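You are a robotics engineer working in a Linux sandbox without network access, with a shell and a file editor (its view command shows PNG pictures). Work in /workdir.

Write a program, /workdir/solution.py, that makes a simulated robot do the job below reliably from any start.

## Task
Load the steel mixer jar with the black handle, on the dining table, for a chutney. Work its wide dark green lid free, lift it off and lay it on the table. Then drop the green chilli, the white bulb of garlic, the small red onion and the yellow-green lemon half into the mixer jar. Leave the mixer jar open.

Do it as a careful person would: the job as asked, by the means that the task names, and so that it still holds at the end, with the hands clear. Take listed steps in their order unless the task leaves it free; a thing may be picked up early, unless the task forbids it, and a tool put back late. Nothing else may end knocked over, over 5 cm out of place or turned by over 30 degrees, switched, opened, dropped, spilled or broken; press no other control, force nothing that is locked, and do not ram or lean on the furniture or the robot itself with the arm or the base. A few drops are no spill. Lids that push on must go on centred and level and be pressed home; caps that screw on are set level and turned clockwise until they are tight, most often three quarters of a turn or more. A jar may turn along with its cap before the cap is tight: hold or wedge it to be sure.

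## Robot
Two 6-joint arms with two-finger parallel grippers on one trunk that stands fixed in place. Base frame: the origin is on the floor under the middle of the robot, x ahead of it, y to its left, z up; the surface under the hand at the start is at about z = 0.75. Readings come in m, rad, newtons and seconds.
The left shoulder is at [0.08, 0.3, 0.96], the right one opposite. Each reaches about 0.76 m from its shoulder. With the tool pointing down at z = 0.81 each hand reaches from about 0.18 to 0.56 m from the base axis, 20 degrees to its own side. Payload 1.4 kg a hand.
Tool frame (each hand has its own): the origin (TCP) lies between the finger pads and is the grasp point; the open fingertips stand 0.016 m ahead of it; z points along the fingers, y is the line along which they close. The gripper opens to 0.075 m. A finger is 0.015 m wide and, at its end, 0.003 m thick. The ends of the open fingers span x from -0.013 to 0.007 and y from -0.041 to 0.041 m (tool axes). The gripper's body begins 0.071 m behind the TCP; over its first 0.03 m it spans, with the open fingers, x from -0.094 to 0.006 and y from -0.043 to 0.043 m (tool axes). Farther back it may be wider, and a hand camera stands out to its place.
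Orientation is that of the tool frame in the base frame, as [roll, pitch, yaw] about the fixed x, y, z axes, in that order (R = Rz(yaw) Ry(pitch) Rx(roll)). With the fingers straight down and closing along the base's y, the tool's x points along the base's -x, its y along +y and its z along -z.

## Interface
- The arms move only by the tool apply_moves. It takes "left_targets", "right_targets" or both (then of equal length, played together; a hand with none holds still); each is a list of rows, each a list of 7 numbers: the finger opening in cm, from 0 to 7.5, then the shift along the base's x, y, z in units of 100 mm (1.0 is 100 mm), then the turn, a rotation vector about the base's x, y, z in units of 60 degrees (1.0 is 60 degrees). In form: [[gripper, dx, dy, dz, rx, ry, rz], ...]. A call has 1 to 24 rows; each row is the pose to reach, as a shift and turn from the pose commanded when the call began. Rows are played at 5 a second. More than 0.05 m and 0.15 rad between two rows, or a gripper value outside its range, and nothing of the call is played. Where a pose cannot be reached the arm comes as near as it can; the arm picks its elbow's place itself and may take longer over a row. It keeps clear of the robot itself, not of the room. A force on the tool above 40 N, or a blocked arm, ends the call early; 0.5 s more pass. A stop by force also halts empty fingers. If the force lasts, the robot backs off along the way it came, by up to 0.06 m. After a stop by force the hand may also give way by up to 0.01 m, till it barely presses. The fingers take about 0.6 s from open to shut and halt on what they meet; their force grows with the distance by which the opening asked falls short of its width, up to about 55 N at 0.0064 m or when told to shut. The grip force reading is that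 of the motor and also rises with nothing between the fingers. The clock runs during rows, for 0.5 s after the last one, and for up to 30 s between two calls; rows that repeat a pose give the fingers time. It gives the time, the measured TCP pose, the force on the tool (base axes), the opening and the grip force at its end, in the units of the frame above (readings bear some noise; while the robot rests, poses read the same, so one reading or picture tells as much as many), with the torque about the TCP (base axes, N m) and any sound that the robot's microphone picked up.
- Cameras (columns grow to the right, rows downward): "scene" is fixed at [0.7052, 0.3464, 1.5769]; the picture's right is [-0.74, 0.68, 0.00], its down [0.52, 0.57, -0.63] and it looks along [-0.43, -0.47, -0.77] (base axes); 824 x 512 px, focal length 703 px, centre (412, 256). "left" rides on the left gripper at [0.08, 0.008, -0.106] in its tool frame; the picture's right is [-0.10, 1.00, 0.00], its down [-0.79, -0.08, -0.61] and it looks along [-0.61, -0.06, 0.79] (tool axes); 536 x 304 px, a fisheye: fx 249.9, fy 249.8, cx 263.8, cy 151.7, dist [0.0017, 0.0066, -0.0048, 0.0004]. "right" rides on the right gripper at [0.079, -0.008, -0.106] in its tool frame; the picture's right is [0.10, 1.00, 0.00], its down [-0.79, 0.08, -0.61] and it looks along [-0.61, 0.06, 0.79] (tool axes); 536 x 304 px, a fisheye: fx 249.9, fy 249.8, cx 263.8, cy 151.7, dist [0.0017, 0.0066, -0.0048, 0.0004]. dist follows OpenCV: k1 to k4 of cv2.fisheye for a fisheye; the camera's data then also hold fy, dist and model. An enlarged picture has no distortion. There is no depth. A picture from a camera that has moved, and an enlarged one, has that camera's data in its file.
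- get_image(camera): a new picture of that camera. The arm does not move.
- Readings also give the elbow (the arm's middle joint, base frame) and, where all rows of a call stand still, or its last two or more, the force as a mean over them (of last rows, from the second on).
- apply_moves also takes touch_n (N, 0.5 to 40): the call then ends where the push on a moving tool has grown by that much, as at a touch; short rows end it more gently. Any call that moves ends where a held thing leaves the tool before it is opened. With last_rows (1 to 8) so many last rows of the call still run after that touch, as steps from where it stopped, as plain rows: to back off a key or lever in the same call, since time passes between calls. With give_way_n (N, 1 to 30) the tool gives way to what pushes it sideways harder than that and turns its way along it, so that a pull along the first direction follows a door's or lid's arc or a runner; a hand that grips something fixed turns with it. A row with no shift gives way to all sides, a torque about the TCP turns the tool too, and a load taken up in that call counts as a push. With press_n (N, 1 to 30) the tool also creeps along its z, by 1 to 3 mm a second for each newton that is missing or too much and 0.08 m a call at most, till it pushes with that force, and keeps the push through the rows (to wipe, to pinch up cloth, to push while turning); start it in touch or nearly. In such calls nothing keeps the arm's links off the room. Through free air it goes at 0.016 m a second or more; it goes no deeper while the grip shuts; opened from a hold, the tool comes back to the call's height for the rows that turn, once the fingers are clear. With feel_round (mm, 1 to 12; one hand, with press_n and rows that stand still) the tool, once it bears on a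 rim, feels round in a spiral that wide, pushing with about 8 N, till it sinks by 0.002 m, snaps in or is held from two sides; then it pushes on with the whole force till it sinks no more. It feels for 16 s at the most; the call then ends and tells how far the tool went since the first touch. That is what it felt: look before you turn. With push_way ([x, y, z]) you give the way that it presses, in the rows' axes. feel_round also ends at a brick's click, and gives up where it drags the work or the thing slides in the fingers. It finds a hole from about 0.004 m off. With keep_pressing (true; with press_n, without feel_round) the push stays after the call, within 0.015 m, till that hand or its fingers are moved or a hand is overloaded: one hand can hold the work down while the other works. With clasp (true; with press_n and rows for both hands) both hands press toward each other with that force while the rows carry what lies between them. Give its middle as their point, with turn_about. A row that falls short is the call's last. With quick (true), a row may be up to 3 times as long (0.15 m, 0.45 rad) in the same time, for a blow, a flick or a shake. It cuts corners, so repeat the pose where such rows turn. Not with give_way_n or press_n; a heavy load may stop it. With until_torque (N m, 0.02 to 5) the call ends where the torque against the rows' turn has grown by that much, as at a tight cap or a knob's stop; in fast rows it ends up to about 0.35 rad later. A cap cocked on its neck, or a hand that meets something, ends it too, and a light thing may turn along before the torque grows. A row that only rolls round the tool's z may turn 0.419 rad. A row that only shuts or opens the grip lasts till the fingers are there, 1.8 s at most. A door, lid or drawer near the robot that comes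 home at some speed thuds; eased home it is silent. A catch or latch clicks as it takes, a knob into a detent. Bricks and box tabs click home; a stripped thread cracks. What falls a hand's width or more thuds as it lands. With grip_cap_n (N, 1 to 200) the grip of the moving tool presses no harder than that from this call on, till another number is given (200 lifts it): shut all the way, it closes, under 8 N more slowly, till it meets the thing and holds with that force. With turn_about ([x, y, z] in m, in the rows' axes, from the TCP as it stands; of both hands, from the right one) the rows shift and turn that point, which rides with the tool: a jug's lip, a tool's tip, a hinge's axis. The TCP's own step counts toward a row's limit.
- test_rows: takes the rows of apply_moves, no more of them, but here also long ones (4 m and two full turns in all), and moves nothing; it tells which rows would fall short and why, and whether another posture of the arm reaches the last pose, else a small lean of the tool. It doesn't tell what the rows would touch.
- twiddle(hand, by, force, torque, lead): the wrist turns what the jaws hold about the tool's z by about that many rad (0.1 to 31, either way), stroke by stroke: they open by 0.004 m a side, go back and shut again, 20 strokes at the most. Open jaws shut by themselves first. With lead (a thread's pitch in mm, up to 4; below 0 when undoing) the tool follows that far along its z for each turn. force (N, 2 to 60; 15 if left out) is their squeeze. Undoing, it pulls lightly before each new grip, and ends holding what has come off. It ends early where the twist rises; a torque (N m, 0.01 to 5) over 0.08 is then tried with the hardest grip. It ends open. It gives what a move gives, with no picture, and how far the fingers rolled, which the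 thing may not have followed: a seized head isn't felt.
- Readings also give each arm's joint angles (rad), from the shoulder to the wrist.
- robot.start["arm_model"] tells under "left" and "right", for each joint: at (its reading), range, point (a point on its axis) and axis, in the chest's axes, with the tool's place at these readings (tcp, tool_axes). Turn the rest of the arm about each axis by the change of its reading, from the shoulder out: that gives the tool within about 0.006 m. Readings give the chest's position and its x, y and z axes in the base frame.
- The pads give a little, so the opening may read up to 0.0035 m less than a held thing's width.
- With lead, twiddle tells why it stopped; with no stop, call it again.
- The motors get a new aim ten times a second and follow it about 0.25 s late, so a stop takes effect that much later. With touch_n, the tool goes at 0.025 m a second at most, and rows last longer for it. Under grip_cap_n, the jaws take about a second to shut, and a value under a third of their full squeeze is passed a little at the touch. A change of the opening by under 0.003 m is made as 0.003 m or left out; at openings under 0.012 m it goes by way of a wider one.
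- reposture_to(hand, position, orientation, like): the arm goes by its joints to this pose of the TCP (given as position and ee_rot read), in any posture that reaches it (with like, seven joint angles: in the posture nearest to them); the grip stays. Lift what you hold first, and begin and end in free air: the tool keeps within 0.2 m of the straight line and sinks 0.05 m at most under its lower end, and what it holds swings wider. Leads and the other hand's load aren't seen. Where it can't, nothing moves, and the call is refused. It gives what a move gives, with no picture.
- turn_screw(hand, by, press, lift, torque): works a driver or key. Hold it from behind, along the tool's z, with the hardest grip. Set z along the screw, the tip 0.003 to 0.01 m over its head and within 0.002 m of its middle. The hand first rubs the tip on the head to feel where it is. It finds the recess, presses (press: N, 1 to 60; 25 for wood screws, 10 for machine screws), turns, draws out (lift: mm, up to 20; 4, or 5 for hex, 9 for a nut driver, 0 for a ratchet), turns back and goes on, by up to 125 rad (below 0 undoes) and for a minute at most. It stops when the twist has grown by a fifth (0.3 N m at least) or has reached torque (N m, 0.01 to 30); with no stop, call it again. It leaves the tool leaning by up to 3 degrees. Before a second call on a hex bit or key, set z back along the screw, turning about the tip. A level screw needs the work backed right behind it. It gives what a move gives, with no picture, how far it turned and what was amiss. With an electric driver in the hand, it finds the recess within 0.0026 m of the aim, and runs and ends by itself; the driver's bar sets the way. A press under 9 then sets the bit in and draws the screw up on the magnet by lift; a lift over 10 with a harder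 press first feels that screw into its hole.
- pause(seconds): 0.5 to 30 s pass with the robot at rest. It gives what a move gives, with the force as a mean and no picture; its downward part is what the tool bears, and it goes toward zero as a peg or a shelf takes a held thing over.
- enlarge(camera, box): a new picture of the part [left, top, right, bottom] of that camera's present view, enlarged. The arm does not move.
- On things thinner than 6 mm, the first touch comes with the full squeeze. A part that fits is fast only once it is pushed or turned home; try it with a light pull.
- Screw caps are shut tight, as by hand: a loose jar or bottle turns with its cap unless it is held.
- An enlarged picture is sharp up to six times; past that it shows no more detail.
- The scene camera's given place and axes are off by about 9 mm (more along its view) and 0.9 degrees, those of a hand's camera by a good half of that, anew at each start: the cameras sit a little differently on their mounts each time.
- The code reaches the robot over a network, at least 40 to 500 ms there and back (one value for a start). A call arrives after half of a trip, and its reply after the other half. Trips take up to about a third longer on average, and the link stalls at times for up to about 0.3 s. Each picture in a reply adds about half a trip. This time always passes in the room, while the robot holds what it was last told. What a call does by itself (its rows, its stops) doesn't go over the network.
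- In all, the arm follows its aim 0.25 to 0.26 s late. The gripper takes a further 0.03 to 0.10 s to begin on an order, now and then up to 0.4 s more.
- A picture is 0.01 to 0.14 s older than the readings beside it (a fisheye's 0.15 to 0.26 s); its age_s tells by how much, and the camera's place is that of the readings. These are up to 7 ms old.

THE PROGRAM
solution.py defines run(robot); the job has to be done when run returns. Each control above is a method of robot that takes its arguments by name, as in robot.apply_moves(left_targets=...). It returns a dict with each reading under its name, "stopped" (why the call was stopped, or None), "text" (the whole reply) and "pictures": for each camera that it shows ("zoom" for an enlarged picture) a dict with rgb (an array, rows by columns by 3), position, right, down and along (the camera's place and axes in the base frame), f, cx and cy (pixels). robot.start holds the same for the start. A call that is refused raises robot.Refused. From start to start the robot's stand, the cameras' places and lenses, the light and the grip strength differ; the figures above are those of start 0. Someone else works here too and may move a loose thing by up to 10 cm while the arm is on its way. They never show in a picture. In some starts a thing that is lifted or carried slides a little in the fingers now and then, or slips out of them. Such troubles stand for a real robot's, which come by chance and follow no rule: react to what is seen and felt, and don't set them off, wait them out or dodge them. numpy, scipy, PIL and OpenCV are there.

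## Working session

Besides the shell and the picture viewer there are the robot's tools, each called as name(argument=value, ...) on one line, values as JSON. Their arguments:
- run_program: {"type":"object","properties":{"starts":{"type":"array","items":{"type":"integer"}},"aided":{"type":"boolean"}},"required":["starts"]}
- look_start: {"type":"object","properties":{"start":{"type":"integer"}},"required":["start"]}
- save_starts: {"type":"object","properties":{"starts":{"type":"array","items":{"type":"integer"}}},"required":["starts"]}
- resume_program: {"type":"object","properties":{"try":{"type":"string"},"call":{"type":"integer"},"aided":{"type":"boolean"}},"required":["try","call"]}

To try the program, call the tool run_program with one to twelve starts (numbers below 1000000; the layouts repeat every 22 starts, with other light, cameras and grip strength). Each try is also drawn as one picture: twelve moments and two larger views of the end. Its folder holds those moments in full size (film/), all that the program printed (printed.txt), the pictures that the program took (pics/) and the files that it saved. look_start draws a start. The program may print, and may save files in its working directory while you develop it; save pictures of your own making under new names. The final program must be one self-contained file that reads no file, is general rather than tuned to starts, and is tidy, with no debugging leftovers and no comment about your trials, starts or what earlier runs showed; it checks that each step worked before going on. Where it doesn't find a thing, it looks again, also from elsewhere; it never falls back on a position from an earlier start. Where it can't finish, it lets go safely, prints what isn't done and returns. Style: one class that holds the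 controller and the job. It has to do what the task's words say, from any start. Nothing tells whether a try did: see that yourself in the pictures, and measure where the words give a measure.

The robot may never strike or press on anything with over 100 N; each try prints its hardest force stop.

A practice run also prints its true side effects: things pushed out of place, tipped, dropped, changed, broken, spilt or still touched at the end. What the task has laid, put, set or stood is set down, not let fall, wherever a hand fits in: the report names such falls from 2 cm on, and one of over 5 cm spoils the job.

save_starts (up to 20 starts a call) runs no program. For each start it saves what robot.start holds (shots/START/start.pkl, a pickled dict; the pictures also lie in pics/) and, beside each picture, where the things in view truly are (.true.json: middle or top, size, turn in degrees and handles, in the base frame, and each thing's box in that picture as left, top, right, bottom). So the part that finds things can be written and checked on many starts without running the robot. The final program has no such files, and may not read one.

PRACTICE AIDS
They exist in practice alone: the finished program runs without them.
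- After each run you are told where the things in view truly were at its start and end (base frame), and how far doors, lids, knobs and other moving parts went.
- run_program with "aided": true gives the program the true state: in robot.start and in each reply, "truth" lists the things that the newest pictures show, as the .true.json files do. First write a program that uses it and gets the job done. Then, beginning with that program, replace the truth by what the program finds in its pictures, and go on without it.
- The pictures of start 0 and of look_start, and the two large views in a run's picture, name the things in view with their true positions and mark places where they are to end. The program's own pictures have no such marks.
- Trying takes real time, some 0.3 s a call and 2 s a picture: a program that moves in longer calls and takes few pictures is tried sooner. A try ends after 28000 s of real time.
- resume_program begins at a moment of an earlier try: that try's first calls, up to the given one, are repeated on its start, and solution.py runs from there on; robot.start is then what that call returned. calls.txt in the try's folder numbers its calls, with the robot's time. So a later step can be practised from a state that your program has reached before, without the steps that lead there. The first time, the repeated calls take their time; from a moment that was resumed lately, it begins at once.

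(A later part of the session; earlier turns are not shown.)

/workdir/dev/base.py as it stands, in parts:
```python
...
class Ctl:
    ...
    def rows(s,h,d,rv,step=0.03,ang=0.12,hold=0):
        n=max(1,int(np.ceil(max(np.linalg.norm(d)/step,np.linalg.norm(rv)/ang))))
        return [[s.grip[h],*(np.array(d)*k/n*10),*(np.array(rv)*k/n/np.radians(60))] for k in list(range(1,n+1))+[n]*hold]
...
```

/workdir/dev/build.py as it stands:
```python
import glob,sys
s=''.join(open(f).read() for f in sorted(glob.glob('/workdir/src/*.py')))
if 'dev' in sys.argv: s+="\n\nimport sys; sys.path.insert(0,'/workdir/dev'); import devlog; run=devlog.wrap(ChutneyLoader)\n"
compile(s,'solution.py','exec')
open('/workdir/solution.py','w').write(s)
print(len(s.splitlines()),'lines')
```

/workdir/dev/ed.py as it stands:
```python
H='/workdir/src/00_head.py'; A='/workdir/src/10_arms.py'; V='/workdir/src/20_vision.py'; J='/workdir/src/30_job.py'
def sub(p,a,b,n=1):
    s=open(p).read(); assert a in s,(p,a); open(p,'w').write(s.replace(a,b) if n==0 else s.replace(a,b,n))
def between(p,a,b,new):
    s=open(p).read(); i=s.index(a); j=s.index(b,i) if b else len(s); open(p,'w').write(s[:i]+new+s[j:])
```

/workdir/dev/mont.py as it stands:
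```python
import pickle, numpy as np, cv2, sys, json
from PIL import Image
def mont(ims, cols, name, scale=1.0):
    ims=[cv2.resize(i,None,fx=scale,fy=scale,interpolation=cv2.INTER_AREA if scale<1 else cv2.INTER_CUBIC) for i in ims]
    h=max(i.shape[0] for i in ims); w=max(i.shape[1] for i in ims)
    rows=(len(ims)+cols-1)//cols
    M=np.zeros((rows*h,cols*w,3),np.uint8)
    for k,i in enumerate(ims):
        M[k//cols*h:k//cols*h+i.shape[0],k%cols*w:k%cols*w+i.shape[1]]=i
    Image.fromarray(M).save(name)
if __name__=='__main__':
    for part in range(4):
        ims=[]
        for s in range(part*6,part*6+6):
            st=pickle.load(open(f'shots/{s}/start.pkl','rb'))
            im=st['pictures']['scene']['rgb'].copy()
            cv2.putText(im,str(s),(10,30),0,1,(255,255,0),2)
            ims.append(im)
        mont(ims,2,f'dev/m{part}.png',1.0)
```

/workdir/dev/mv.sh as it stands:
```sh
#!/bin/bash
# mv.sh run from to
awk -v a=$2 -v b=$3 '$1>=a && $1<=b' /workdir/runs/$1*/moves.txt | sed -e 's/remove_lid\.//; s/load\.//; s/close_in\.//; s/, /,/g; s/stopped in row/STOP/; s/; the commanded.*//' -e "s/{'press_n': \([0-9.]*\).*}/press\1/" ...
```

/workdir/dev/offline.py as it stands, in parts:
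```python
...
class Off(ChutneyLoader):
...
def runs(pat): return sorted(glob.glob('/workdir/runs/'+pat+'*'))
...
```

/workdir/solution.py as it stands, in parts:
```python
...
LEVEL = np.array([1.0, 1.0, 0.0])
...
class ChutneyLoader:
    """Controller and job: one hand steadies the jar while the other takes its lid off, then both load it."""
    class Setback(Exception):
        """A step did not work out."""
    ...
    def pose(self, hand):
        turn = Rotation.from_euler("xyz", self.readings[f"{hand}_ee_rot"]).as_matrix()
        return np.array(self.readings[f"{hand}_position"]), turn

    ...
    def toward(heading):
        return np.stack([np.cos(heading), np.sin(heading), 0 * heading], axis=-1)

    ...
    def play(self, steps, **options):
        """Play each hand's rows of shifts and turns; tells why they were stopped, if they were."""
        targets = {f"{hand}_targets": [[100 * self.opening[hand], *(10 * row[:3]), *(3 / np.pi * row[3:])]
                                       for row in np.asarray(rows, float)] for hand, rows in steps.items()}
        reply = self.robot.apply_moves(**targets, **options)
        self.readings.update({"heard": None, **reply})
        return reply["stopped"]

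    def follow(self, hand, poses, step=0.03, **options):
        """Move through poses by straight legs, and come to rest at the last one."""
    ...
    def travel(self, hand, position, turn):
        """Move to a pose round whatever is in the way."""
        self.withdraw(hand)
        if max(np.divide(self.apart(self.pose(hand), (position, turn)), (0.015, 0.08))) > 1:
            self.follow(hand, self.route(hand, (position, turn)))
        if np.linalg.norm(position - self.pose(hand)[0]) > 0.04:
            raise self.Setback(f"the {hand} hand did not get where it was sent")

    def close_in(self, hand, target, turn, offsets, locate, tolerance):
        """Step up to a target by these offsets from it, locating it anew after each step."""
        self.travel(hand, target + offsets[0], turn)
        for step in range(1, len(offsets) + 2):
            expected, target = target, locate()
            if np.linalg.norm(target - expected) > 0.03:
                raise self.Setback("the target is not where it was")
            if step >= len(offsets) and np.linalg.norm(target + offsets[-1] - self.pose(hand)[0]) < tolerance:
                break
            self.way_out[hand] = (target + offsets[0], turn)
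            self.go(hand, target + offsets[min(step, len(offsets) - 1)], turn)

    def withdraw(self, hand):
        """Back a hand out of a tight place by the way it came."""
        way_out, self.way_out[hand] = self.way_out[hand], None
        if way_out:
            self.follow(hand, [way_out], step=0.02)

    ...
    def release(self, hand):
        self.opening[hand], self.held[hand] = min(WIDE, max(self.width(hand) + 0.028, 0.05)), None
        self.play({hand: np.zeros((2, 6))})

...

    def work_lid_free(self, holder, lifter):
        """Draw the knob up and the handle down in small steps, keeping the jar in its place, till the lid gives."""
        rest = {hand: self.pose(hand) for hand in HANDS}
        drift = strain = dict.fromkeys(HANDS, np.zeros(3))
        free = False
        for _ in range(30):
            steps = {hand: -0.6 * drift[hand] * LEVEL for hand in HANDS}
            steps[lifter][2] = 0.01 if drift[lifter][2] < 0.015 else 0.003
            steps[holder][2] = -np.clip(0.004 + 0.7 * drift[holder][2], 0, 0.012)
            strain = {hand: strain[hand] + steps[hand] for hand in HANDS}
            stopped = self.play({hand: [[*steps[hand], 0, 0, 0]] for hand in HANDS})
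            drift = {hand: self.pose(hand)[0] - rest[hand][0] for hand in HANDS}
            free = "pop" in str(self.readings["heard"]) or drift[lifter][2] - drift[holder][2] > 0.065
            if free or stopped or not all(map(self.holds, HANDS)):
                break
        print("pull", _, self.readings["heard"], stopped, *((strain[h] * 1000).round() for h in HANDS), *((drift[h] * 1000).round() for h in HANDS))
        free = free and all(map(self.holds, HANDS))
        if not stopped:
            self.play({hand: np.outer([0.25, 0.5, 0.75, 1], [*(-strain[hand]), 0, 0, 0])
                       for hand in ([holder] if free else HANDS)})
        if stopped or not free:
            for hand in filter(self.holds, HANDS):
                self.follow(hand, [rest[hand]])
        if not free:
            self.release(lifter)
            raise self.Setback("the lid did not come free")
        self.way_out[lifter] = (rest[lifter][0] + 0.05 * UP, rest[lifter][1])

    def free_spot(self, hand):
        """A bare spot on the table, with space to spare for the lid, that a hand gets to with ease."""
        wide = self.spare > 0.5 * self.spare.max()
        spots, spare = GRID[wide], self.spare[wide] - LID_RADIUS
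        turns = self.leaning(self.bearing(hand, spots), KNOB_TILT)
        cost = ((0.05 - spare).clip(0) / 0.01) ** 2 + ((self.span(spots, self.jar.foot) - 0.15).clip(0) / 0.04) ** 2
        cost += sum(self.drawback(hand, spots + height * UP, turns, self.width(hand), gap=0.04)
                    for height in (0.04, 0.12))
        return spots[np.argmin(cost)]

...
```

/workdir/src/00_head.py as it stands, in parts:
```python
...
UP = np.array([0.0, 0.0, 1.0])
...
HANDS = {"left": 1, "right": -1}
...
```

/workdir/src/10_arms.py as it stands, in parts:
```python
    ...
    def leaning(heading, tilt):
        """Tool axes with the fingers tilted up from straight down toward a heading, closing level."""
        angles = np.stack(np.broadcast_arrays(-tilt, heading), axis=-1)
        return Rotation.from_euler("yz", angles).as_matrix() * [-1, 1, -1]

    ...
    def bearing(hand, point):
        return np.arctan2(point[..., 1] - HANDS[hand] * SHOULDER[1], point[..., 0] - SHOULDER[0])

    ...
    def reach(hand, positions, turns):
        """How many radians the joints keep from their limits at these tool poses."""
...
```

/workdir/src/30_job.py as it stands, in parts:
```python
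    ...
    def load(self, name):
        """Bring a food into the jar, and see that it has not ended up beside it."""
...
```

```bash
cd /workdir && bash dev/mv.sh 009_start3 28 56; python - <<'E'
import pickle,numpy as np
M=pickle.load(open('/workdir/runs/009_start3/moves.pkl','rb'))
k=[i for i,m in enumerate(M) if m[3]['stopped']][0]
for n,w,a,r in M[k-1:k+2]:
    print(n,w); print(np.round(a['right_targets'],2)[::3]); print(r['text'][:1300])
E
```

```text
28 PIC 14 right take_knob.locate_knob
29 t39 take_knob.go r n4 g7.5 d[28.4,21.7,-26.6]  -> [531.9,74.6,944.1] F[-10.7,-9.2,-2.9] w75.0  
30 t40 take_knob.go r n2 g7.5 d[-0.7,-2.4,-4.3]  -> [533.6,73.9,944.2] F[1.3,1.0,2.2] w75.0  
31 PIC 15 right take_knob.locate_knob
32 t41 take_knob.go r n2 g7.5 d[-1.5,-3.0,-4.1]  -> [534.9,74.6,943.4] F[3.5,2.7,2.6] w75.0  
33 t42 take_knob.go r n2 g7.5 d[-2.8,-3.7,-3.3]  -> [534.5,74.2,943.1] F[3.3,3.9,3.3] w75.0  
34 PIC 16 right take_knob.locate_knob
35 t44 take_knob.go r n2 g7.5 d[-2.8,-4.8,-3.6]  -> [533.7,70.8,943.1] F[5.7,4.8,3.8] w75.0  
36 t45 take_knob.go r n2 g7.5 d[-2.0,-1.4,-3.6]  -> [533.2,70.5,942.8] F[3.6,2.9,4.1] w75.0  
37 t46 take_knob.grip r n4 g0.0 d[0.0,0.0,0.0] {'grip_cap_n': 200} -> [531.5,69.2,941.5] F[-0.5,-1.0,2.2] w31.7  
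38 t47 work_lid_free l n1 g0.0 d[-0.0,-0.0,-4.0]  -> [524.3,161.0,849.6] F[-4.5,0.1,2.1] w16.2  
38 t47 work_lid_free r n1 g0.0 d[-0.0,-0.0,10.0]  -> [529.4,66.9,942.4] F[-8.6,-6.0,-4.7] w31.7  
39 t48 work_lid_free l n1 g0.0 d[0.7,1.7,-3.7]  -> [524.3,162.0,849.1] F[2.5,1.3,1.8] w16.2  
39 t48 work_lid_free r n1 g0.0 d[1.3,1.4,10.0]  -> [529.5,67.4,942.7] F[-5.9,-6.0,-5.6] w31.4  
40 t49 work_lid_free l n1 g0.0 d[0.7,1.1,-3.3]  -> [523.3,159.1,846.6] F[-4.7,-0.3,4.1] w16.2  
40 t49 work_lid_free r n1 g0.0 d[1.2,1.1,10.0]  -> [528.2,67.0,943.6] F[-6.4,-4.6,-5.8] w31.0  
41 t50 work_lid_free l n1 g0.0 d[1.3,2.9,-1.6]  -> [522.3,157.4,845.0] F[-7.3,-2.2,1.6] w16.2  
41 t50 work_lid_free r n1 g0.0 d[2.0,1.3,10.0]  -> [527.2,67.3,944.6] F[-8.0,-5.3,-7.0] w30.7  
42 t51 work_lid_free l n1 g0.0 d[1.9,3.9,-0.4]  -> [520.8,156.9,843.9] F[-8.2,-2.3,1.9] w16.2  
42 t51 work_lid_free r n1 g0.0 d[2.6,1.1,10.0]  -> [528.2,67.8,945.6] F[-12.3,-8.5,-10.6] w30.6  
43 t52 work_lid_free l n1 g0.0 d[2.8,4.2,-0.0]  -> [520.7,156.9,845.2] F[-10.5,-2.9,2.0] w16.2  
43 t52 work_lid_free r n1 g0.0 d[2.0,0.8,10.0]  -> [529.3,67.9,948.6] F[-13.6,-9.5,-11.7] w30.6  
44 t52 work_lid_free l n1 g0.0 d[2.8,4.2,-0.6]  -> [523.2,157.7,848.5] F[-13.9,-4.5,4.3] w16.2  
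44 t52 work_lid_free r n1 g0.0 d[1.3,0.8,10.0]  -> [532.0,68.2,953.5] F[-5.0,-4.0,-9.6] w30.6  
45 t53 work_lid_free l n1 g0.0 d[1.3,3.7,-2.9]  -> [524.2,157.4,848.6] F[-9.1,-4.8,3.5] w16.2  
45 t53 work_lid_free r n1 g0.0 d[-0.3,0.6,10.0]  -> [532.1,68.1,954.0] F[-3.2,-1.0,-8.4] w30.6  
46 t54 work_lid_free l n1 g0.0 d[0.7,3.9,-3.0]  -> [524.4,158.0,848.6] F[-7.5,-4.8,4.6] w16.2  
46 t54 work_lid_free r n1 g0.0 d[-0.4,0.7,10.0]  -> [531.5,68.8,954.8] F[0.5,2.2,-7.8] w30.6  
47 t55 work_lid_free l n1 g0.0 d[0.6,3.5,-3.0]  -> [524.7,158.8,848.0] F[-7.4,-5.7,5.8] w16.2  
47 t55 work_lid_free r n1 g0.0 d[-0.0,0.2,10.0]  -> [531.3,69.1,954.4] F[1.7,1.8,-8.7] w30.6  
48 t56 work_lid_free l n1 g0.0 d[0.4,3.1,-2.5]  -> [525.0,159.2,847.7] F[-8.3,-6.4,5.3] w16.2  
48 t56 work_lid_free r n1 g0.0 d[0.1,0.1,10.0]  -> [531.3,69.0,955.1] F[2.6,3.9,-9.7] w30.6  
49 t56 work_lid_free l n1 g0.0 d[0.2,2.8,-2.3]  -> [534.9,185.8,837.2] F[-5.7,-1.2,4.6] w16.2 pop 
49 t56 work_lid_free r n1 g0.0 d[0.1,0.1,10.0]  -> [528.6,65.6,990.7] F[-0.1,1.6,-2.3] w30.6 pop 
50 t58 work_lid_free l n4 g0.0 d[-13.3,-35.1,27.1]  -> [530.2,171.1,845.5] F[6.3,1.8,1.2] w16.0  
51 t59 set_down.withdraw r n2 g0.0 d[4.0,4.6,1.8]  -> [532.5,68.9,1007.1] F[-3.5,-1.5,-2.4] w30.6  
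52 t64 set_down.travel r n17 g0.0 d[117.5,-128.9,-197.1]  -> [587.8,-88.1,991.5] F[0.7,0.5,-0.3] w30.6  STOP 17 (right hand): the arm was blocked
53 t65 set_down.travel r n10 g0.0 d[62.2,28.1,-181.5]  -> [588.0,-88.1,984.1] F[-5.5,-2.3,-7.4] w30.6  
54 t66 set_down.travel r n10 g0.0 d[62.0,28.1,-174.1]  -> [587.9,-88.3,982.8] F[-2.2,-2.1,-3.5] w30.6  
55 t66 set_down.travel r n10 g0.0 d[62.1,28.3,-172.8]  -> [589.0,-87.4,991.3] F[2.5,0.7,1.0] w30.6  
56 t67 set_down.travel r n10 g0.0 d[61.0,27.4,-181.3]  -> [591.0,-86.2,992.5] F[-7.7,-3.2,-7.4] w30.6  
51 remove_lid.set_down.withdraw
[[ 0.    0.04  0.05  0.02  0.06 -0.07  0.  ]]
clock: 59.0
left_position: [0.5301, 0.171, 0.8454]
left_ee_rot: [3.122, 0.728, 1.601]
left_ft_force: [5.2, 3.4, 2.3]
left_moment: [0.13, -0.15, -0.02]
left_gripper_width: 0.016
left_grip_force: 60.1
left_joint angles: [0.11, 0.822, 0.0, 1.26, 0.909, 0.855, -1.367]
left_elbow: [0.2721, 0.277, 1.14]
right_position: [0.5325, 0.0689, 1.0071]
right_ee_rot: [-3.133, 0.756, -2.473]
right_ft_force: [-3.5, -1.5, -2.4]
right_moment: [-0.01, 0.01, -0.06]
right_gripper_width: 0.0306
right_grip_force: 60.7
right_joint angles: [0.665, 1.171, 0.0, 0.007, 1.208, 1.576, -0.003]
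right_elbow: [0.2673, -0.138, 1.063]
right joints allow a turn about the tool's z of: [2.094, -2.094]
chest position: [0.0001, -0.0001, 0.9599]
chest axes: [[1.0, 0.0, 0.0], [0.0, 1.0, 0.0], [0.0, 0.0, 1.0]]
52 remove_lid.set_down.travel
[[ 0.   -0.21 -0.16  0.    0.    0.    0.  ]
 [ 0.   -0.45 -0.68 -0.01  0.   -0.   -0.04]
 [ 0.    0.08 -1.22 -0.05  0.01 -0.01 -0.18]
 [ 0.    0.54 -1.55 -0.34  0.02 -0.02 -0.26]
 [ 0.    0.86 -1.42 -1.16  0.02 -0.02 -0.26]
 [ 0.    1.18 -1.29 -1.97  0.02 -0.02 -0.26]]
clock: 63.6
left_position: [0.5303, 0.1718, 0.8454]
left_ee_rot: [3.119, 0.726, 1.597]
left_ft_force: [-0.3, -0.3, 0.7]
left_moment: [0.1, -0.13, -0.01]
left_gripper_width: 0.016
left_grip_force: 59.6
left_joint angles: [0.11, 0.822, 0.0, 1.26, 0.909, 0.857, -1.37]
left_elbow: [0.2721, 0.277, 1.14]
right_position: [0.5878, -0.0881, 0.9915]
right_ee_rot: [-3.136, 0.612, -2.754]
right_ft_force: [0.7, 0.5, -0.3]
right_moment: [-0.01, 0.0, -0.01]
right_gripper_width: 0.0306
right_grip_force: 59.7
right_joint angles: [0.382, 1.157, 0.0, 0.03, 1.342, 1.574, -0.003]
right_elbow: [0.303, -0.2021, 1.0662]
right joints allow a turn about the tool's z of: [0.175, -0.175]
chest position: [0.0001, -0.0001, 0.9599]
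chest axes: [[1.0, 0.0, 0.0], [0.0, 1.0, 0.0], [0.0, 0.0, 1.0]]
stops so far: 1
stopped in row 17 (right hand): the arm was blocked; the commanded pose is now the measured one
53 remove_lid.set_down.travel
[[ 0.    0.    0.    0.    0.03 -0.07 -0.  ]
 [ 0.    0.18  0.08 -0.52  0.06 -0.15 -0.  ]
 [ 0.    0.44  0.2  -1.3   0.06 -0.15  0.  ]
 [ 0.    0.62  0.28 -1.82  0.06 -0.15  0.  ]]
clock: 64.6
left_position: [0.5303, 0.1719, 0.8454]
left_ee_rot: [3.119, 0.726, 1.597]
left_ft_force: [-0.3, 0.2, 1.2]
left_moment: [0.04, -0.09, 0.0]
left_gripper_width: 0.016
left_grip_force: 60.4
left_joint angles: [0.11, 0.822, 0.0, 1.26, 0.909, 0.857, -1.37]
left_elbow: [0.2721, 0.277, 1.14]
right_position: [0.588, -0.0881, 0.9841]
right_ee_rot: [-3.136, 0.595, -2.754]
right_ft_force: [-5.5, -2.3, -7.4]
right_moment: [-0.07, 0.09, -0.01]
right_gripper_width: 0.0306
right_grip_force: 59.7
right_joint angles: [0.382, 1.15, 0.0, 0.073, 1.323, 1.574, -0.003]
right_elbow: [0.3021, -0.203, 1.0679]
right hand out of reach, approached as far as the arm can: row 1 (row 1: joint 3 at its end (1 is at the shoulder); short by 0.001 m and 0.087 rad)
right joints allow a turn about the tool's z of: [0.349, -0.349]
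chest position: [0.0001, -0.0001, 0.9599]
chest axes: [[1.0, 0.0, 0.0], [0.0, 1.0, 0.0], [0.0, 0.0, 1.0]]
stops so far: 1
```

View /workdir/runs/009_start3/film.png

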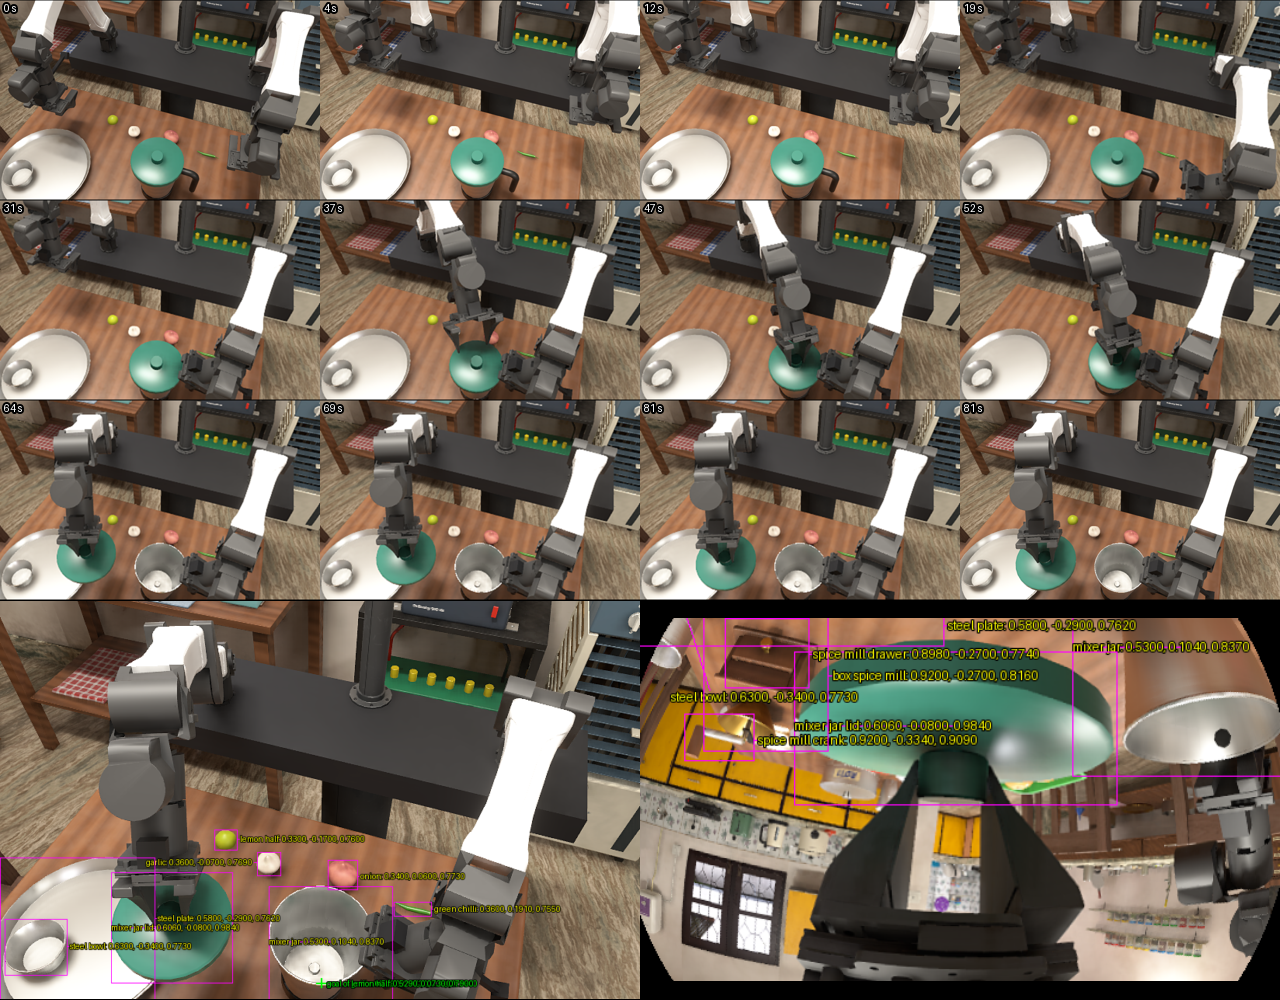

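```bash
cd /workdir/dev && python - <<'E'
from offline import *
np.set_printoptions(precision=2)
o=Off()
for k in([0.535,0.075,0.945],[0.52,0.07,0.94],[0.52,0.02,0.94]):
  k=np.array(k); b=o.bearing('right',k); print(k)
  for tilt in(0.78,0.85,0.9,1.0,1.1,1.2,1.3):
    print('  ',tilt,np.array([o.reach('right',k+h*UP,o.leaning(b,tilt)) for h in(0,0.03,0.05,0.08,0.12,0.16,0.2)]))
for d in runs('00[89]'):
    M=pickle.load(open(d+'/moves.pkl','rb'))
    W=[m for m in M if 'work_lid' in m[1]]
    print(d[-10:],'elbow first/last',W[0][3]['right_joint angles'][3],W[-2][3]['right_joint angles'][3],W[-1][3]['right_joint angles'][3],'Fz',W[-3][3]['right_ft_force'][2], 'oor',sum('out of reach' in m[3]['text'] for m in W),'min elbow',min(m[3][h+'_joint angles'][3] for m in M for h in HANDS))
E
```

```text
[0.54 0.07 0.94]
   0.78 [ 0.21  0.13  0.06 -0.15 -0.15 -0.15 -0.15]
   0.85 [ 0.29  0.23  0.18  0.08 -0.15 -0.15 -0.15]
   0.9 [ 0.34  0.29  0.25  0.16 -0.03 -0.15 -0.15]
   1.0 [ 0.43  0.38  0.35  0.29  0.18 -0.02 -0.15]
   1.1 [ 0.5   0.46  0.43  0.38  0.3   0.18 -0.03]
   1.2 [0.56 0.53 0.5  0.46 0.39 0.3  0.18]
   1.3 [0.61 0.58 0.56 0.53 0.47 0.39 0.29]
[0.52 0.07 0.94]
   0.78 [ 0.28  0.22  0.17  0.06 -0.15 -0.15 -0.15]
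   0.85 [ 0.36  0.3   0.26  0.18  0.01 -0.15 -0.15]
   0.9 [ 0.4   0.35  0.32  0.25  0.12 -0.15 -0.15]
   1.0 [ 0.48  0.44  0.41  0.36  0.26  0.13 -0.15]
   1.1 [0.55 0.51 0.49 0.44 0.36 0.26 0.11]
   1.2 [0.6  0.57 0.55 0.51 0.45 0.36 0.25]
   1.3 [0.65 0.63 0.61 0.57 0.52 0.44 0.35]
[0.52 0.02 0.94]
   0.78 [ 0.4   0.35  0.31  0.23  0.08 -0.15 -0.15]
   0.85 [ 0.46  0.41  0.38  0.31  0.2   0.   -0.15]
   0.9 [ 0.5   0.45  0.42  0.36  0.26  0.12 -0.15]
   1.0 [0.57 0.53 0.5  0.45 0.37 0.26 0.1 ]
   1.1 [0.63 0.6  0.57 0.53 0.45 0.36 0.25]
   1.2 [0.68 0.65 0.63 0.59 0.53 0.45 0.35]
   1.3 [0.72 0.7  0.68 0.65 0.59 0.52 0.44]
008_start0 elbow first/last 0.993 0.344 0.318 Fz -9.5 oor 3 min elbow 0.318
008_start2 elbow first/last 1.243 0.819 0.819 Fz -14.5 oor 0 min elbow 0.819
008_start3 elbow first/last 1.025 0.26 0.258 Fz -13.6 oor 0 min elbow 0.258
008_start4 elbow first/last 1.52 1.236 1.236 Fz -12.1 oor 0 min elbow 0.579
008_start5 elbow first/last 1.417 1.157 1.157 Fz -12.1 oor 0 min elbow 0.869
008_start6 elbow first/last 1.086 0.684 0.684 Fz -11.3 oor 0 min elbow 0.684
009_start0 elbow first/last 0.99 0.279 0.274 Fz -12.4 oor 0 min elbow 0.274
09_start10 elbow first/last 1.585 1.358 1.358 Fz -9.6 oor 0 min elbow 1.049
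009_start3 elbow first/last 1.012 0.25 0.25 Fz -9.7 oor 5 min elbow 0.007
009_start7 elbow first/last 1.531 1.216 1.216 Fz -16.7 oor 0 min elbow 0.803
009_start8 elbow first/last 1.319 0.878 0.878 Fz -13.8 oor 0 min elbow 0.878
009_start9 elbow first/last 1.047 0.593 0.588 Fz -10.4 oor 0 min elbow 0.588
```

```bash
cd /workdir/dev && cat > e9.py <<'E'
from ed import *
sub(A,'''        self.withdraw(hand)
        if max(np.divide(''','''        self.withdraw(hand)
        self.bend_elbow(hand)
        if max(np.divide(''')
sub(A,'''    def close_in(self''','''    def bend_elbow(self, hand):
        """Bring back, by its joints, an arm whose elbow has gone straight and so no longer follows rows."""
        if self.readings[f"{hand}_joint angles"][3] < 0.3:
            position = self.pose(hand)[0]
            position -= 0.05 * self.toward(self.bearing(hand, position))
            self.readings.update(self.robot.reposture_to(
                hand=hand, position=position.tolist(), orientation=self.readings[f"{hand}_ee_rot"],
                like=self.robot.start[f"{hand}_joint angles"]))

    def close_in(self''')
between(J,"    def work_lid_free(self, holder, lifter):","    def free_spot",'''    def work_lid_free(self, holder, lifter):
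        """Draw the knob up and the handle down in small steps, keeping the jar in its place, till the lid gives.

        The soft arm pulls by being sent well above the knob; its wrist tilts up along with that to stay in reach.
        """
        rest = {hand: self.pose(hand) for hand in HANDS}
        way = self.toward(self.bearing(lifter, rest[lifter][0]))
        drift = dict.fromkeys(HANDS, np.zeros(3))
        strain = dict.fromkeys(HANDS, np.zeros(6))
        for _ in range(30):
            rise = 0.01 if drift[lifter][2] < 0.018 else 0.004
            press = np.clip(0.004 + 0.7 * drift[holder][2], 0, 0.012)
            steps = {lifter: np.append(rise * UP - 0.6 * drift[lifter] * LEVEL, 2.3 * rise * np.cross(way, UP)),
                     holder: np.append(-press * UP - 0.6 * drift[holder] * LEVEL, np.zeros(3))}
            strain = {hand: strain[hand] + steps[hand] for hand in HANDS}
            stopped = self.play({hand: [steps[hand]] for hand in HANDS})
            drift = {hand: self.pose(hand)[0] - rest[hand][0] for hand in HANDS}
            free = "pop" in str(self.readings["heard"]) or drift[lifter][2] - drift[holder][2] > 0.065
            if free or stopped or not all(map(self.holds, HANDS)):
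                break
        print("pull", _, self.readings["heard"], stopped, *((strain[h][:3] * 1000).round() for h in HANDS), *((drift[h] * 1000).round() for h in HANDS))
        free = free and all(map(self.holds, HANDS))
        if not stopped:
            shares = np.linspace(0, 1, 9 if not free else 5)[1:]
            self.play({hand: np.outer(shares, -strain[hand]) for hand in ([holder] if free else HANDS)})
        if stopped or not free:
            for hand in filter(self.holds, HANDS):
                self.follow(hand, [rest[hand]])
        if not free:
            self.release(lifter)
            raise self.Setback("the lid did not come free")
        self.way_out[lifter] = (rest[lifter][0] + 0.05 * UP - 0.025 * way, rest[lifter][1])

''')
E
python e9.py; cd ..; python dev/build.py; cat >> solution.py <<'E'

def run(robot):
    j=ChutneyLoader(robot); j.opening={'left':0.0,'right':0.0}
    robot.start["right_joint angles"]=[-0.003, 0.469, 0.0, 1.628, 1.049, 1.564, -0.005]
    print(j.readings['right_joint angles'],j.pose('right')[0])
    j.bend_elbow('right'); print(j.readings['text'][:900])
    j.follow('right',[(np.array([0.64,-0.05,0.85]),j.leaning(0.4,0.78))]); print(j.readings['right_joint angles'],j.pose('right')[0],j.readings['right_ee_rot'])
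E
```

```text
1038 lines
```

resume_program(try="runs/009_start3", call=53, aided=true)

```text
start 3: the program ran to its end; ended at 68 s after 2 calls; force stops 0; side effects: mixer jar/cap is still touched; mixer jar is still touched; picture: runs/010_start3/film.png
truly, at the start (base frame, m): mixer jar middle [0.52, 0.097, 0.834], turned 90.0 degrees; green chilli middle [0.36, 0.191, 0.755], turned -90.0 degrees; garlic middle [0.36, -0.07, 0.769], turned -90.0 degrees; onion middle [0.34, 0.06, 0.773], turned -90.0 degrees; lemon half middle [0.33, -0.17, 0.76], turned -90.0 degrees; steel plate middle [0.58, -0.29, 0.762], turned 102.0 degrees; steel bowl middle [0.63, -0.34, 0.773], turned 157.0 degrees; mixer jar lid middle [0.52, 0.07, 0.93], turned 90.0 degrees; steel tumbler middle [0.8, -0.4, 0.8], turned -90.0 degrees
truly, at the end (base frame, m): mixer jar middle [0.53, 0.105, 0.837], turned 94.0 degrees; green chilli middle [0.36, 0.191, 0.755], turned -90.0 degrees; garlic middle [0.36, -0.07, 0.769], turned -90.0 degrees; onion middle [0.34, 0.06, 0.773], turned -90.0 degrees; lemon half middle [0.33, -0.17, 0.76], turned -90.0 degrees; mixer jar lid middle [0.626, -0.061, 0.828], turned 79.0 degrees; jar lid middle [0.84, -0.11, 0.811], turned -99.0 degrees; plastic jar middle [0.84, -0.11, 0.783], turned -99.0 degrees; steel plate middle [0.58, -0.29, 0.762], turned 102.0 degrees; steel bowl middle [0.63, -0.34, 0.773], turned 157.0 degrees; jar lid middle [0.95, -0.05, 0.861], turned -78.0 degrees; plastic jar middle [0.95, -0.05, 0.808], turned -78.0 degrees; spice mill drawer middle [0.898, -0.27, 0.774], slid to 0.0 (shut 0.0, open 0.07); orange middle [0.91, 0.155, 0.789], turned 180.0 degrees; box spice mill middle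 [0.92, -0.27, 0.816], turned -90.0 degrees; steel tumbler middle [0.8, -0.4, 0.8], turned -90.0 degrees
truly, parts that move: spice mill crank turns from 0 (shut) to 360 (open) degrees: 0 at the start, 0 to 0 on the way, 0 at the end; spice mill drawer slides from 0 (shut) to 70 (open) mm: 0 at the start, 0 to 0 on the way, 0 at the end
[0.382, 1.15, 0.0, 0.073, 1.323, 1.574, -0.003] [ 0.5881 -0.0881  0.9842]
clock: 66.1
left_position: [0.5303, 0.1718, 0.8456]
left_ee_rot: [3.119, 0.726, 1.597]
left_ft_force: [-0.8, 0.2, 0.4]
left_moment: [0.05, -0.11, -0.04]
left_gripper_width: 0.016
left_grip_force: 59.9
left_joint angles: [0.11, 0.822, 0.0, 1.26, 0.909, 0.857, -1.37]
left_elbow: [0.2722, 0.277, 1.1401]
right_position: [0.5689, -0.0962, 0.9953]
right_ee_rot: [-3.135, 0.548, -2.754]
right_ft_force: [1.9, 0.2, 0.6]
right_moment: [0.03, -0.07, 0.02]
right_gripper_width: 0.0306
right_grip_force: 60.0
right_joint angles: [0.382, 1.138, 0.0, 0.024, 1.431, 1.574, -0.003]
right_elbow: [0.3009, -0.2029, 1.0708]
chest position: [0.0001, -0.0001, 0.9599]
chest axes: [[1.0, 0.0, 0.0], [0.0, 1.0, 0.0], [0.0, 0.0, 1.0]]
stops so far: 1
[0.403, 1.471, 0.0, 0.023, 1.089, 1.573, 0.005] [ 0.6236 -0.0601  0.8375] [3.14, 0.558, -2.745]
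```

```bash
cd /workdir; python dev/build.py; cat >> solution.py <<'E'

def run(robot):
    j=ChutneyLoader(robot); j.opening={'left':0.0,'right':0.0}
    print(j.readings['right_joint angles'],j.pose('right')[0])
    p=j.pose('right')[0]; p=p-0.05*j.toward(j.bearing('right',p))
    for like in ([0.38, 0.469, 0.0, 1.628, 1.049, 1.564, -0.005],[0.38, 0.6, 0.0, 1.2, 0.8, 1.564, -0.005]):
      try:
        r=robot.reposture_to(hand='right',position=p.tolist(),orientation=j.readings['right_ee_rot'],like=like)
        print(p,r['right_position'],r['right_joint angles'],r['right_ee_rot'],r['stopped'],r['text'].splitlines()[16:])
      except robot.Refused as e: print('refused',e)
    j.readings.update(r)
    j.follow('right',[(np.array([0.64,-0.05,0.85]),j.leaning(0.4,0.78))]); print(j.readings['right_joint angles'],j.pose('right')[0],j.readings['right_ee_rot'])
E
```

```text
1038 lines
```

resume_program(try="runs/009_start3", call=53)

```text
start 3: the program ran to its end; ended at 69 s after 3 calls; force stops 0; side effects: mixer jar/cap is still touched; mixer jar is still touched; picture: runs/011_start3/film.png
truly, at the start (base frame, m): mixer jar middle [0.52, 0.097, 0.834], turned 90.0 degrees; green chilli middle [0.36, 0.191, 0.755], turned -90.0 degrees; garlic middle [0.36, -0.07, 0.769], turned -90.0 degrees; onion middle [0.34, 0.06, 0.773], turned -90.0 degrees; lemon half middle [0.33, -0.17, 0.76], turned -90.0 degrees; steel plate middle [0.58, -0.29, 0.762], turned 102.0 degrees; steel bowl middle [0.63, -0.34, 0.773], turned 157.0 degrees; mixer jar lid middle [0.52, 0.07, 0.93], turned 90.0 degrees; steel tumbler middle [0.8, -0.4, 0.8], turned -90.0 degrees
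truly, at the end (base frame, m): mixer jar middle [0.53, 0.105, 0.837], turned 94.0 degrees; green chilli middle [0.36, 0.191, 0.755], turned -90.0 degrees; garlic middle [0.36, -0.07, 0.769], turned -90.0 degrees; onion middle [0.34, 0.06, 0.773], turned -90.0 degrees; lemon half middle [0.33, -0.17, 0.76], turned -90.0 degrees; mixer jar lid middle [0.627, -0.06, 0.828], turned 79.0 degrees; jar lid middle [0.84, -0.11, 0.811], turned -99.0 degrees; plastic jar middle [0.84, -0.11, 0.783], turned -99.0 degrees; steel plate middle [0.58, -0.29, 0.762], turned 102.0 degrees; steel bowl middle [0.63, -0.34, 0.773], turned 157.0 degrees; jar lid middle [0.95, -0.05, 0.861], turned -78.0 degrees; plastic jar middle [0.95, -0.05, 0.808], turned -78.0 degrees; spice mill drawer middle [0.898, -0.27, 0.774], slid to 0.0 (shut 0.0, open 0.07); orange middle [0.91, 0.155, 0.789], turned 180.0 degrees; box spice mill middle [0.92, -0.27, 0.816], turned -90.0 degrees; steel tumbler middle [0.8, -0.4, 0.8], turned -90.0 degrees
truly, parts that move: spice mill drawer slides from 0 (shut) to 70 (open) mm: 0 at the start, 0 to 0 on the way, 0 at the end; spice mill crank turns from 0 (shut) to 360 (open) degrees: 0 at the start, 0 to 0 on the way, 0 at the end
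[0.382, 1.15, 0.0, 0.073, 1.323, 1.574, -0.003] [ 0.5881 -0.0881  0.9842]
[ 0.54169619 -0.10671952  0.9842    ] [0.5681, -0.0965, 0.9943] [0.382, 1.138, 0.0, 0.024, 1.435, 1.574, -0.003] [-3.135, 0.543, -2.754] None ['right_elbow: [0.3009, -0.2029, 1.0708]', 'chest position: [0.0001, -0.0001, 0.9599]', 'chest axes: [[1.0, 0.0, 0.0], [0.0, 1.0, 0.0], [0.0, 0.0, 1.0]]', 'stops so far: 1']
[ 0.54169619 -0.10671952  0.9842    ] [0.5681, -0.0965, 0.9943] [0.382, 1.138, 0.0, 0.024, 1.435, 1.574, -0.003] [-3.135, 0.543, -2.754] None ['right_elbow: [0.3009, -0.2029, 1.0708]', 'chest position: [0.0001, -0.0001, 0.9599]', 'chest axes: [[1.0, 0.0, 0.0], [0.0, 1.0, 0.0], [0.0, 0.0, 1.0]]', 'stops so far: 1']
[0.403, 1.473, 0.0, 0.024, 1.079, 1.573, 0.005] [ 0.6254 -0.0595  0.8372] [3.14, 0.565, -2.745]
```

```bash
cd /workdir; python dev/build.py; cat >> solution.py <<'E'

def run(robot):
    j=ChutneyLoader(robot); j.opening={'left':0.0,'right':0.0}
    p0=j.pose('right')[0]
    for back in (0.1,0.15,0.2):
      p=p0-back*j.toward(j.bearing('right',p0))
      try:
        r=robot.reposture_to(hand='right',position=p.tolist(),orientation=j.readings['right_ee_rot'],like=[-0.003, 0.469, 0.0, 1.628, 1.049, 1.564, -0.005])
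        print(p,r['clock'],r['right_position'],r['right_joint angles'],r['right_ee_rot'],r['stopped'],r['text'].splitlines()[17:-3])
      except robot.Refused as e: print('refused',e)
    j.readings.update(r)
    j.follow('right',[(np.array([0.55,-0.12,0.9]),j.leaning(0.4,0.78))]); print(j.readings['right_joint angles'],j.pose('right')[0],j.readings['right_ee_rot'])
E
```

```text
1038 lines
```

resume_program(try="runs/009_start3", call=53)

```text
start 3: the program crashed; ended at 70 s after 4 calls; force stops 0; side effects: mixer jar/cap is still touched; mixer jar is still touched; picture: runs/012_start3/film.png
truly, at the start (base frame, m): mixer jar middle [0.52, 0.097, 0.834], turned 90.0 degrees; green chilli middle [0.36, 0.191, 0.755], turned -90.0 degrees; garlic middle [0.36, -0.07, 0.769], turned -90.0 degrees; onion middle [0.34, 0.06, 0.773], turned -90.0 degrees; lemon half middle [0.33, -0.17, 0.76], turned -90.0 degrees; steel plate middle [0.58, -0.29, 0.762], turned 102.0 degrees; steel bowl middle [0.63, -0.34, 0.773], turned 157.0 degrees; mixer jar lid middle [0.52, 0.07, 0.93], turned 90.0 degrees; steel tumbler middle [0.8, -0.4, 0.8], turned -90.0 degrees
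truly, at the end (base frame, m): mixer jar middle [0.53, 0.105, 0.837], turned 94.0 degrees; green chilli middle [0.36, 0.191, 0.755], turned -90.0 degrees; garlic middle [0.36, -0.07, 0.769], turned -90.0 degrees; onion middle [0.34, 0.06, 0.773], turned -90.0 degrees; lemon half middle [0.33, -0.17, 0.76], turned -90.0 degrees; mixer jar lid middle [0.564, -0.098, 0.998], turned 78.0 degrees; steel plate middle [0.58, -0.29, 0.762], turned 102.0 degrees; jar lid middle [0.84, -0.11, 0.811], turned -99.0 degrees; steel bowl middle [0.63, -0.34, 0.773], turned 157.0 degrees; plastic jar middle [0.84, -0.11, 0.783], turned -99.0 degrees; orange middle [0.91, 0.155, 0.789], turned 180.0 degrees; orange middle [0.91, 0.265, 0.789], turned -100.0 degrees; jar lid middle [0.95, -0.05, 0.861], turned -78.0 degrees; fruit basket middle [0.95, 0.21, 0.78], turned -90.0 degrees; steel tumbler middle [0.8, -0.4, 0.8], turned -90.0 degrees; spice mill crank middle [0.92, -0.334, 0.909], turned to 0.0 degrees (shut 0.0, open 360.0)
truly, parts that move: spice mill drawer slides from 0 (shut) to 70 (open) mm: 0 at the start, 0 to 0 on the way, 0 at the end; spice mill crank turns from 0 (shut) to 360 (open) degrees: 0 at the start, 0 to 0 on the way, 0 at the end
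[ 0.49529238 -0.12533904  0.9842    ] 66.3 [0.5626, -0.0986, 1.0054] [0.382, 1.115, 0.0, 0.024, 1.457, 1.574, -0.005] [-3.135, 0.546, -2.754] None []
[ 0.44888857 -0.14395855  0.9842    ] 67.3 [0.5626, -0.0986, 1.0054] [0.382, 1.115, 0.0, 0.024, 1.457, 1.574, -0.003] [-3.135, 0.546, -2.754] None []
[ 0.40248476 -0.16257807  0.9842    ] 68.2 [0.5626, -0.0986, 1.0054] [0.382, 1.115, 0.0, 0.023, 1.457, 1.574, -0.003] [-3.135, 0.546, -2.754] None []
Traceback (most recent call last):
  File "solution.py", line 1050, in run
    j.follow('right',[(np.array([0.55,-0.12,0.9]),j.leaning(0.4,0.78))]); print(j.readings['right_joint angles'],j.pose('right')[0],j.readings['right_ee_rot'])
    ~~~~~~~~^^^^^^^^^^^^^^^^^^^^^^^^^^^^^^^^^^^^^^^^^^^^^^^^^^^^^^^^^^^^
  File "solution.py", line 252, in follow
    raise self.Setback(f"the {hand} hand was stopped: {stopped}")
<run_path>.ChutneyLoader.Setback: the right hand was stopped: stopped in row 5 (right hand): the arm was blocked; the commanded pose is now the measured one
```

```bash
cd /workdir; python - <<'E'
import pickle,glob
for d in sorted(glob.glob('runs/00[89]*')):
    M=pickle.load(open(d+'/moves.pkl','rb'))
    R=sorted((m[3][h+'_joint angles'][3],m[0],h,m[1][-45:]) for m in M for h in('left','right') if h+'_targets' in m[2] and 'work_lid' not in m[1])
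    print(d[-10:],R[:2])
E
python dev/build.py; cat >> solution.py <<'E'

def run(robot):
    j=ChutneyLoader(robot); j.opening={'left':0.0,'right':0.0}
    p,R=j.pose('right'); w=j.toward(j.bearing('right',p))
    for k in range(2):
        j.play({'right':[[*(a*w+b*UP),0,0,0] for a,b in((0.02,0.02),(0.03,0.04),(0.04,0.02),(0.04,0.0),(0.02,-0.01),(-0.01,-0.01),(-0.04,0.0))]})
        print(j.readings['right_joint angles'],j.pose('right')[0],j.readings['stopped'],j.readings['text'].splitlines()[17:-3])
    j.follow('right',[(np.array([0.64,-0.05,0.85]),j.leaning(0.4,0.78))]); print(j.readings['right_joint angles'],j.pose('right')[0],j.readings['right_ee_rot'])
E
```

```text
008_start0 [(0.803, 52, 'right', 'remove_lid.set_down.withdraw'), (0.829, 20, 'left', 'remove_lid.hold_jar.close_in.travel')]
008_start2 [(0.897, 12, 'left', 'remove_lid.hold_jar.close_in.travel'), (1.026, 44, 'right', 'remove_lid.set_down.withdraw')]
008_start3 [(0.742, 43, 'right', 'remove_lid.set_down.withdraw'), (0.848, 202, 'right', 'load.pick.close_in.travel')]
008_start4 [(0.579, 186, 'left', 'load.pick.close_in.go'), (0.684, 169, 'left', 'load.pick.close_in.go')]
008_start5 [(0.869, 200, 'left', 'load.pick.close_in.travel'), (0.876, 208, 'left', 'load.pick.close_in.go')]
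008_start6 [(0.836, 44, 'right', 'remove_lid.set_down.withdraw'), (0.981, 53, 'left', 'let_go_of_jar.withdraw')]
009_start0 [(0.726, 45, 'right', 'remove_lid.set_down.withdraw'), (0.913, 46, 'right', 'remove_lid.set_down.travel')]
09_start10 [(1.049, 128, 'right', 'load.drop.close_in.go'), (1.051, 130, 'right', 'load.drop.release')]
009_start3 [(0.007, 51, 'right', 'remove_lid.set_down.withdraw'), (0.03, 52, 'right', 'remove_lid.set_down.travel')]
009_start7 [(0.803, 164, 'left', 'withdraw'), (0.831, 162, 'left', 'load.pick.close_in.go')]
009_start8 [(0.915, 12, 'left', 'remove_lid.hold_jar.close_in.travel'), (0.932, 45, 'right', 'remove_lid.set_down.travel')]
009_start9 [(0.803, 40, 'right', 'remove_lid.set_down.withdraw'), (0.934, 41, 'right', 'remove_lid.set_down.travel')]
1038 lines
```

resume_program(try="runs/009_start3", call=53)

```text
start 3: the program ran to its end; ended at 68 s after 3 calls; force stops 0; side effects: mixer jar/cap is still touched; mixer jar is still touched; picture: runs/013_start3/film.png
truly, at the start (base frame, m): mixer jar middle [0.52, 0.097, 0.834], turned 90.0 degrees; green chilli middle [0.36, 0.191, 0.755], turned -90.0 degrees; garlic middle [0.36, -0.07, 0.769], turned -90.0 degrees; onion middle [0.34, 0.06, 0.773], turned -90.0 degrees; lemon half middle [0.33, -0.17, 0.76], turned -90.0 degrees; steel plate middle [0.58, -0.29, 0.762], turned 102.0 degrees; steel bowl middle [0.63, -0.34, 0.773], turned 157.0 degrees; mixer jar lid middle [0.52, 0.07, 0.93], turned 90.0 degrees; steel tumbler middle [0.8, -0.4, 0.8], turned -90.0 degrees
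truly, at the end (base frame, m): mixer jar middle [0.53, 0.105, 0.837], turned 94.0 degrees; green chilli middle [0.36, 0.191, 0.755], turned -90.0 degrees; garlic middle [0.36, -0.07, 0.769], turned -90.0 degrees; onion middle [0.34, 0.06, 0.773], turned -90.0 degrees; lemon half middle [0.33, -0.17, 0.76], turned -90.0 degrees; mixer jar lid middle [0.651, -0.046, 0.864], turned 78.0 degrees; jar lid middle [0.84, -0.11, 0.811], turned -99.0 degrees; plastic jar middle [0.84, -0.11, 0.783], turned -99.0 degrees; steel plate middle [0.58, -0.29, 0.762], turned 102.0 degrees; jar lid middle [0.95, -0.05, 0.861], turned -78.0 degrees; plastic jar middle [0.95, -0.05, 0.808], turned -78.0 degrees; steel bowl middle [0.63, -0.34, 0.773], turned 157.0 degrees; orange middle [0.91, 0.155, 0.789], turned 180.0 degrees; spice mill drawer middle [0.898, -0.27, 0.774], slid to 0.0 (shut 0.0, open 0.07); box spice mill middle [0.92, -0.27, 0.816], turned -90.0 degrees; steel tumbler middle [0.8, -0.4, 0.8], turned -90.0 degrees
truly, parts that move: spice mill drawer slides from 0 (shut) to 70 (open) mm: 0 at the start, 0 to 0 on the way, 0 at the end; spice mill crank turns from 0 (shut) to 360 (open) degrees: 0 at the start, 0 to 0 on the way, 0 at the end
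[0.382, 1.091, 0.0, 0.199, 1.26, 1.574, -0.003] [ 0.5895 -0.0876  0.9835] None ["right hand out of reach, approached as far as the arm can: row 1 (row 1: the arm can't take that pose from this posture; short by 0.025 m and 0.0 rad)", "right joints allow a turn about the tool's z of: [2.094, -2.094]"]
[0.382, 1.093, 0.0, 0.199, 1.26, 1.574, -0.003] [ 0.5895 -0.0876  0.9831] None ["right hand out of reach, approached as far as the arm can: row 1 (row 1: the arm can't take that pose from this posture; short by 0.028 m and 0.0 rad)", "right joints allow a turn about the tool's z of: [2.094, -2.094]"]
[0.408, 1.436, 0.0, 0.017, 0.984, 1.576, 0.009] [ 0.6474 -0.0457  0.8723] [3.138, 0.705, -2.745]
```

```bash
cd /workdir; python dev/build.py; cat >> solution.py <<'E'

def run(robot):
    j=ChutneyLoader(robot); j.opening={'left':0.0,'right':0.0}
    p,R=j.pose('right'); w=j.toward(j.bearing('right',p))
    for a,b in((0.02,0.02),(0.04,-0.02),(0.03,-0.035),(-0.02,-0.02),(-0.04,0)):
        j.play({'right':[[*(a*w+b*UP),0,0,0]]})
        print(j.readings['right_joint angles'][1:5],j.pose('right')[0],j.readings['stopped'],'out of reach' in j.readings['text'])
E
```

```text
1038 lines
```

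resume_program(try="runs/009_start3", call=53)

```text
start 3: the program ran to its end; ended at 69 s after 5 calls; force stops 0; side effects: mixer jar/cap is still touched; mixer jar is still touched; picture: runs/014_start3/film.png
truly, at the start (base frame, m): mixer jar middle [0.52, 0.097, 0.834], turned 90.0 degrees; green chilli middle [0.36, 0.191, 0.755], turned -90.0 degrees; garlic middle [0.36, -0.07, 0.769], turned -90.0 degrees; onion middle [0.34, 0.06, 0.773], turned -90.0 degrees; lemon half middle [0.33, -0.17, 0.76], turned -90.0 degrees; steel plate middle [0.58, -0.29, 0.762], turned 102.0 degrees; steel bowl middle [0.63, -0.34, 0.773], turned 157.0 degrees; mixer jar lid middle [0.52, 0.07, 0.93], turned 90.0 degrees; steel tumbler middle [0.8, -0.4, 0.8], turned -90.0 degrees
truly, at the end (base frame, m): mixer jar middle [0.53, 0.105, 0.837], turned 94.0 degrees; green chilli middle [0.36, 0.191, 0.755], turned -90.0 degrees; garlic middle [0.36, -0.07, 0.769], turned -90.0 degrees; onion middle [0.34, 0.06, 0.773], turned -90.0 degrees; lemon half middle [0.33, -0.17, 0.76], turned -90.0 degrees; mixer jar lid middle [0.59, -0.087, 0.971], turned 78.0 degrees; jar lid middle [0.84, -0.11, 0.811], turned -99.0 degrees; steel plate middle [0.58, -0.29, 0.762], turned 102.0 degrees; plastic jar middle [0.84, -0.11, 0.783], turned -99.0 degrees; steel bowl middle [0.63, -0.34, 0.773], turned 157.0 degrees; jar lid middle [0.95, -0.05, 0.861], turned -78.0 degrees; orange middle [0.91, 0.155, 0.789], turned 180.0 degrees; orange middle [0.91, 0.265, 0.789], turned -100.0 degrees; plastic jar middle [0.95, -0.05, 0.808], turned -78.0 degrees; spice mill drawer middle [0.898, -0.27, 0.774], slid to 0.0 (shut 0.0, open 0.07); spice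 mill crank middle [0.92, -0.334, 0.909], turned to 0.0 degrees (shut 0.0, open 360.0)
truly, parts that move: spice mill drawer slides from 0 (shut) to 70 (open) mm: 0 at the start, 0 to 0 on the way, 0 at the end; spice mill crank turns from 0 (shut) to 360 (open) degrees: 0 at the start, 0 to 0 on the way, 0 at the end
[1.091, 0.0, 0.199, 1.26] [ 0.5895 -0.0876  0.9835] None True
[1.08, 0.0, 0.225, 1.243] [ 0.5906 -0.0873  0.982 ] None True
[1.082, 0.0, 0.229, 1.215] [ 0.5958 -0.0845  0.9838] None True
[1.19, 0.0, 0.012, 1.351] [ 0.5878 -0.0881  0.978 ] None False
[1.19, 0.0, 0.012, 1.351] [ 0.5878 -0.0881  0.9779] None False
```

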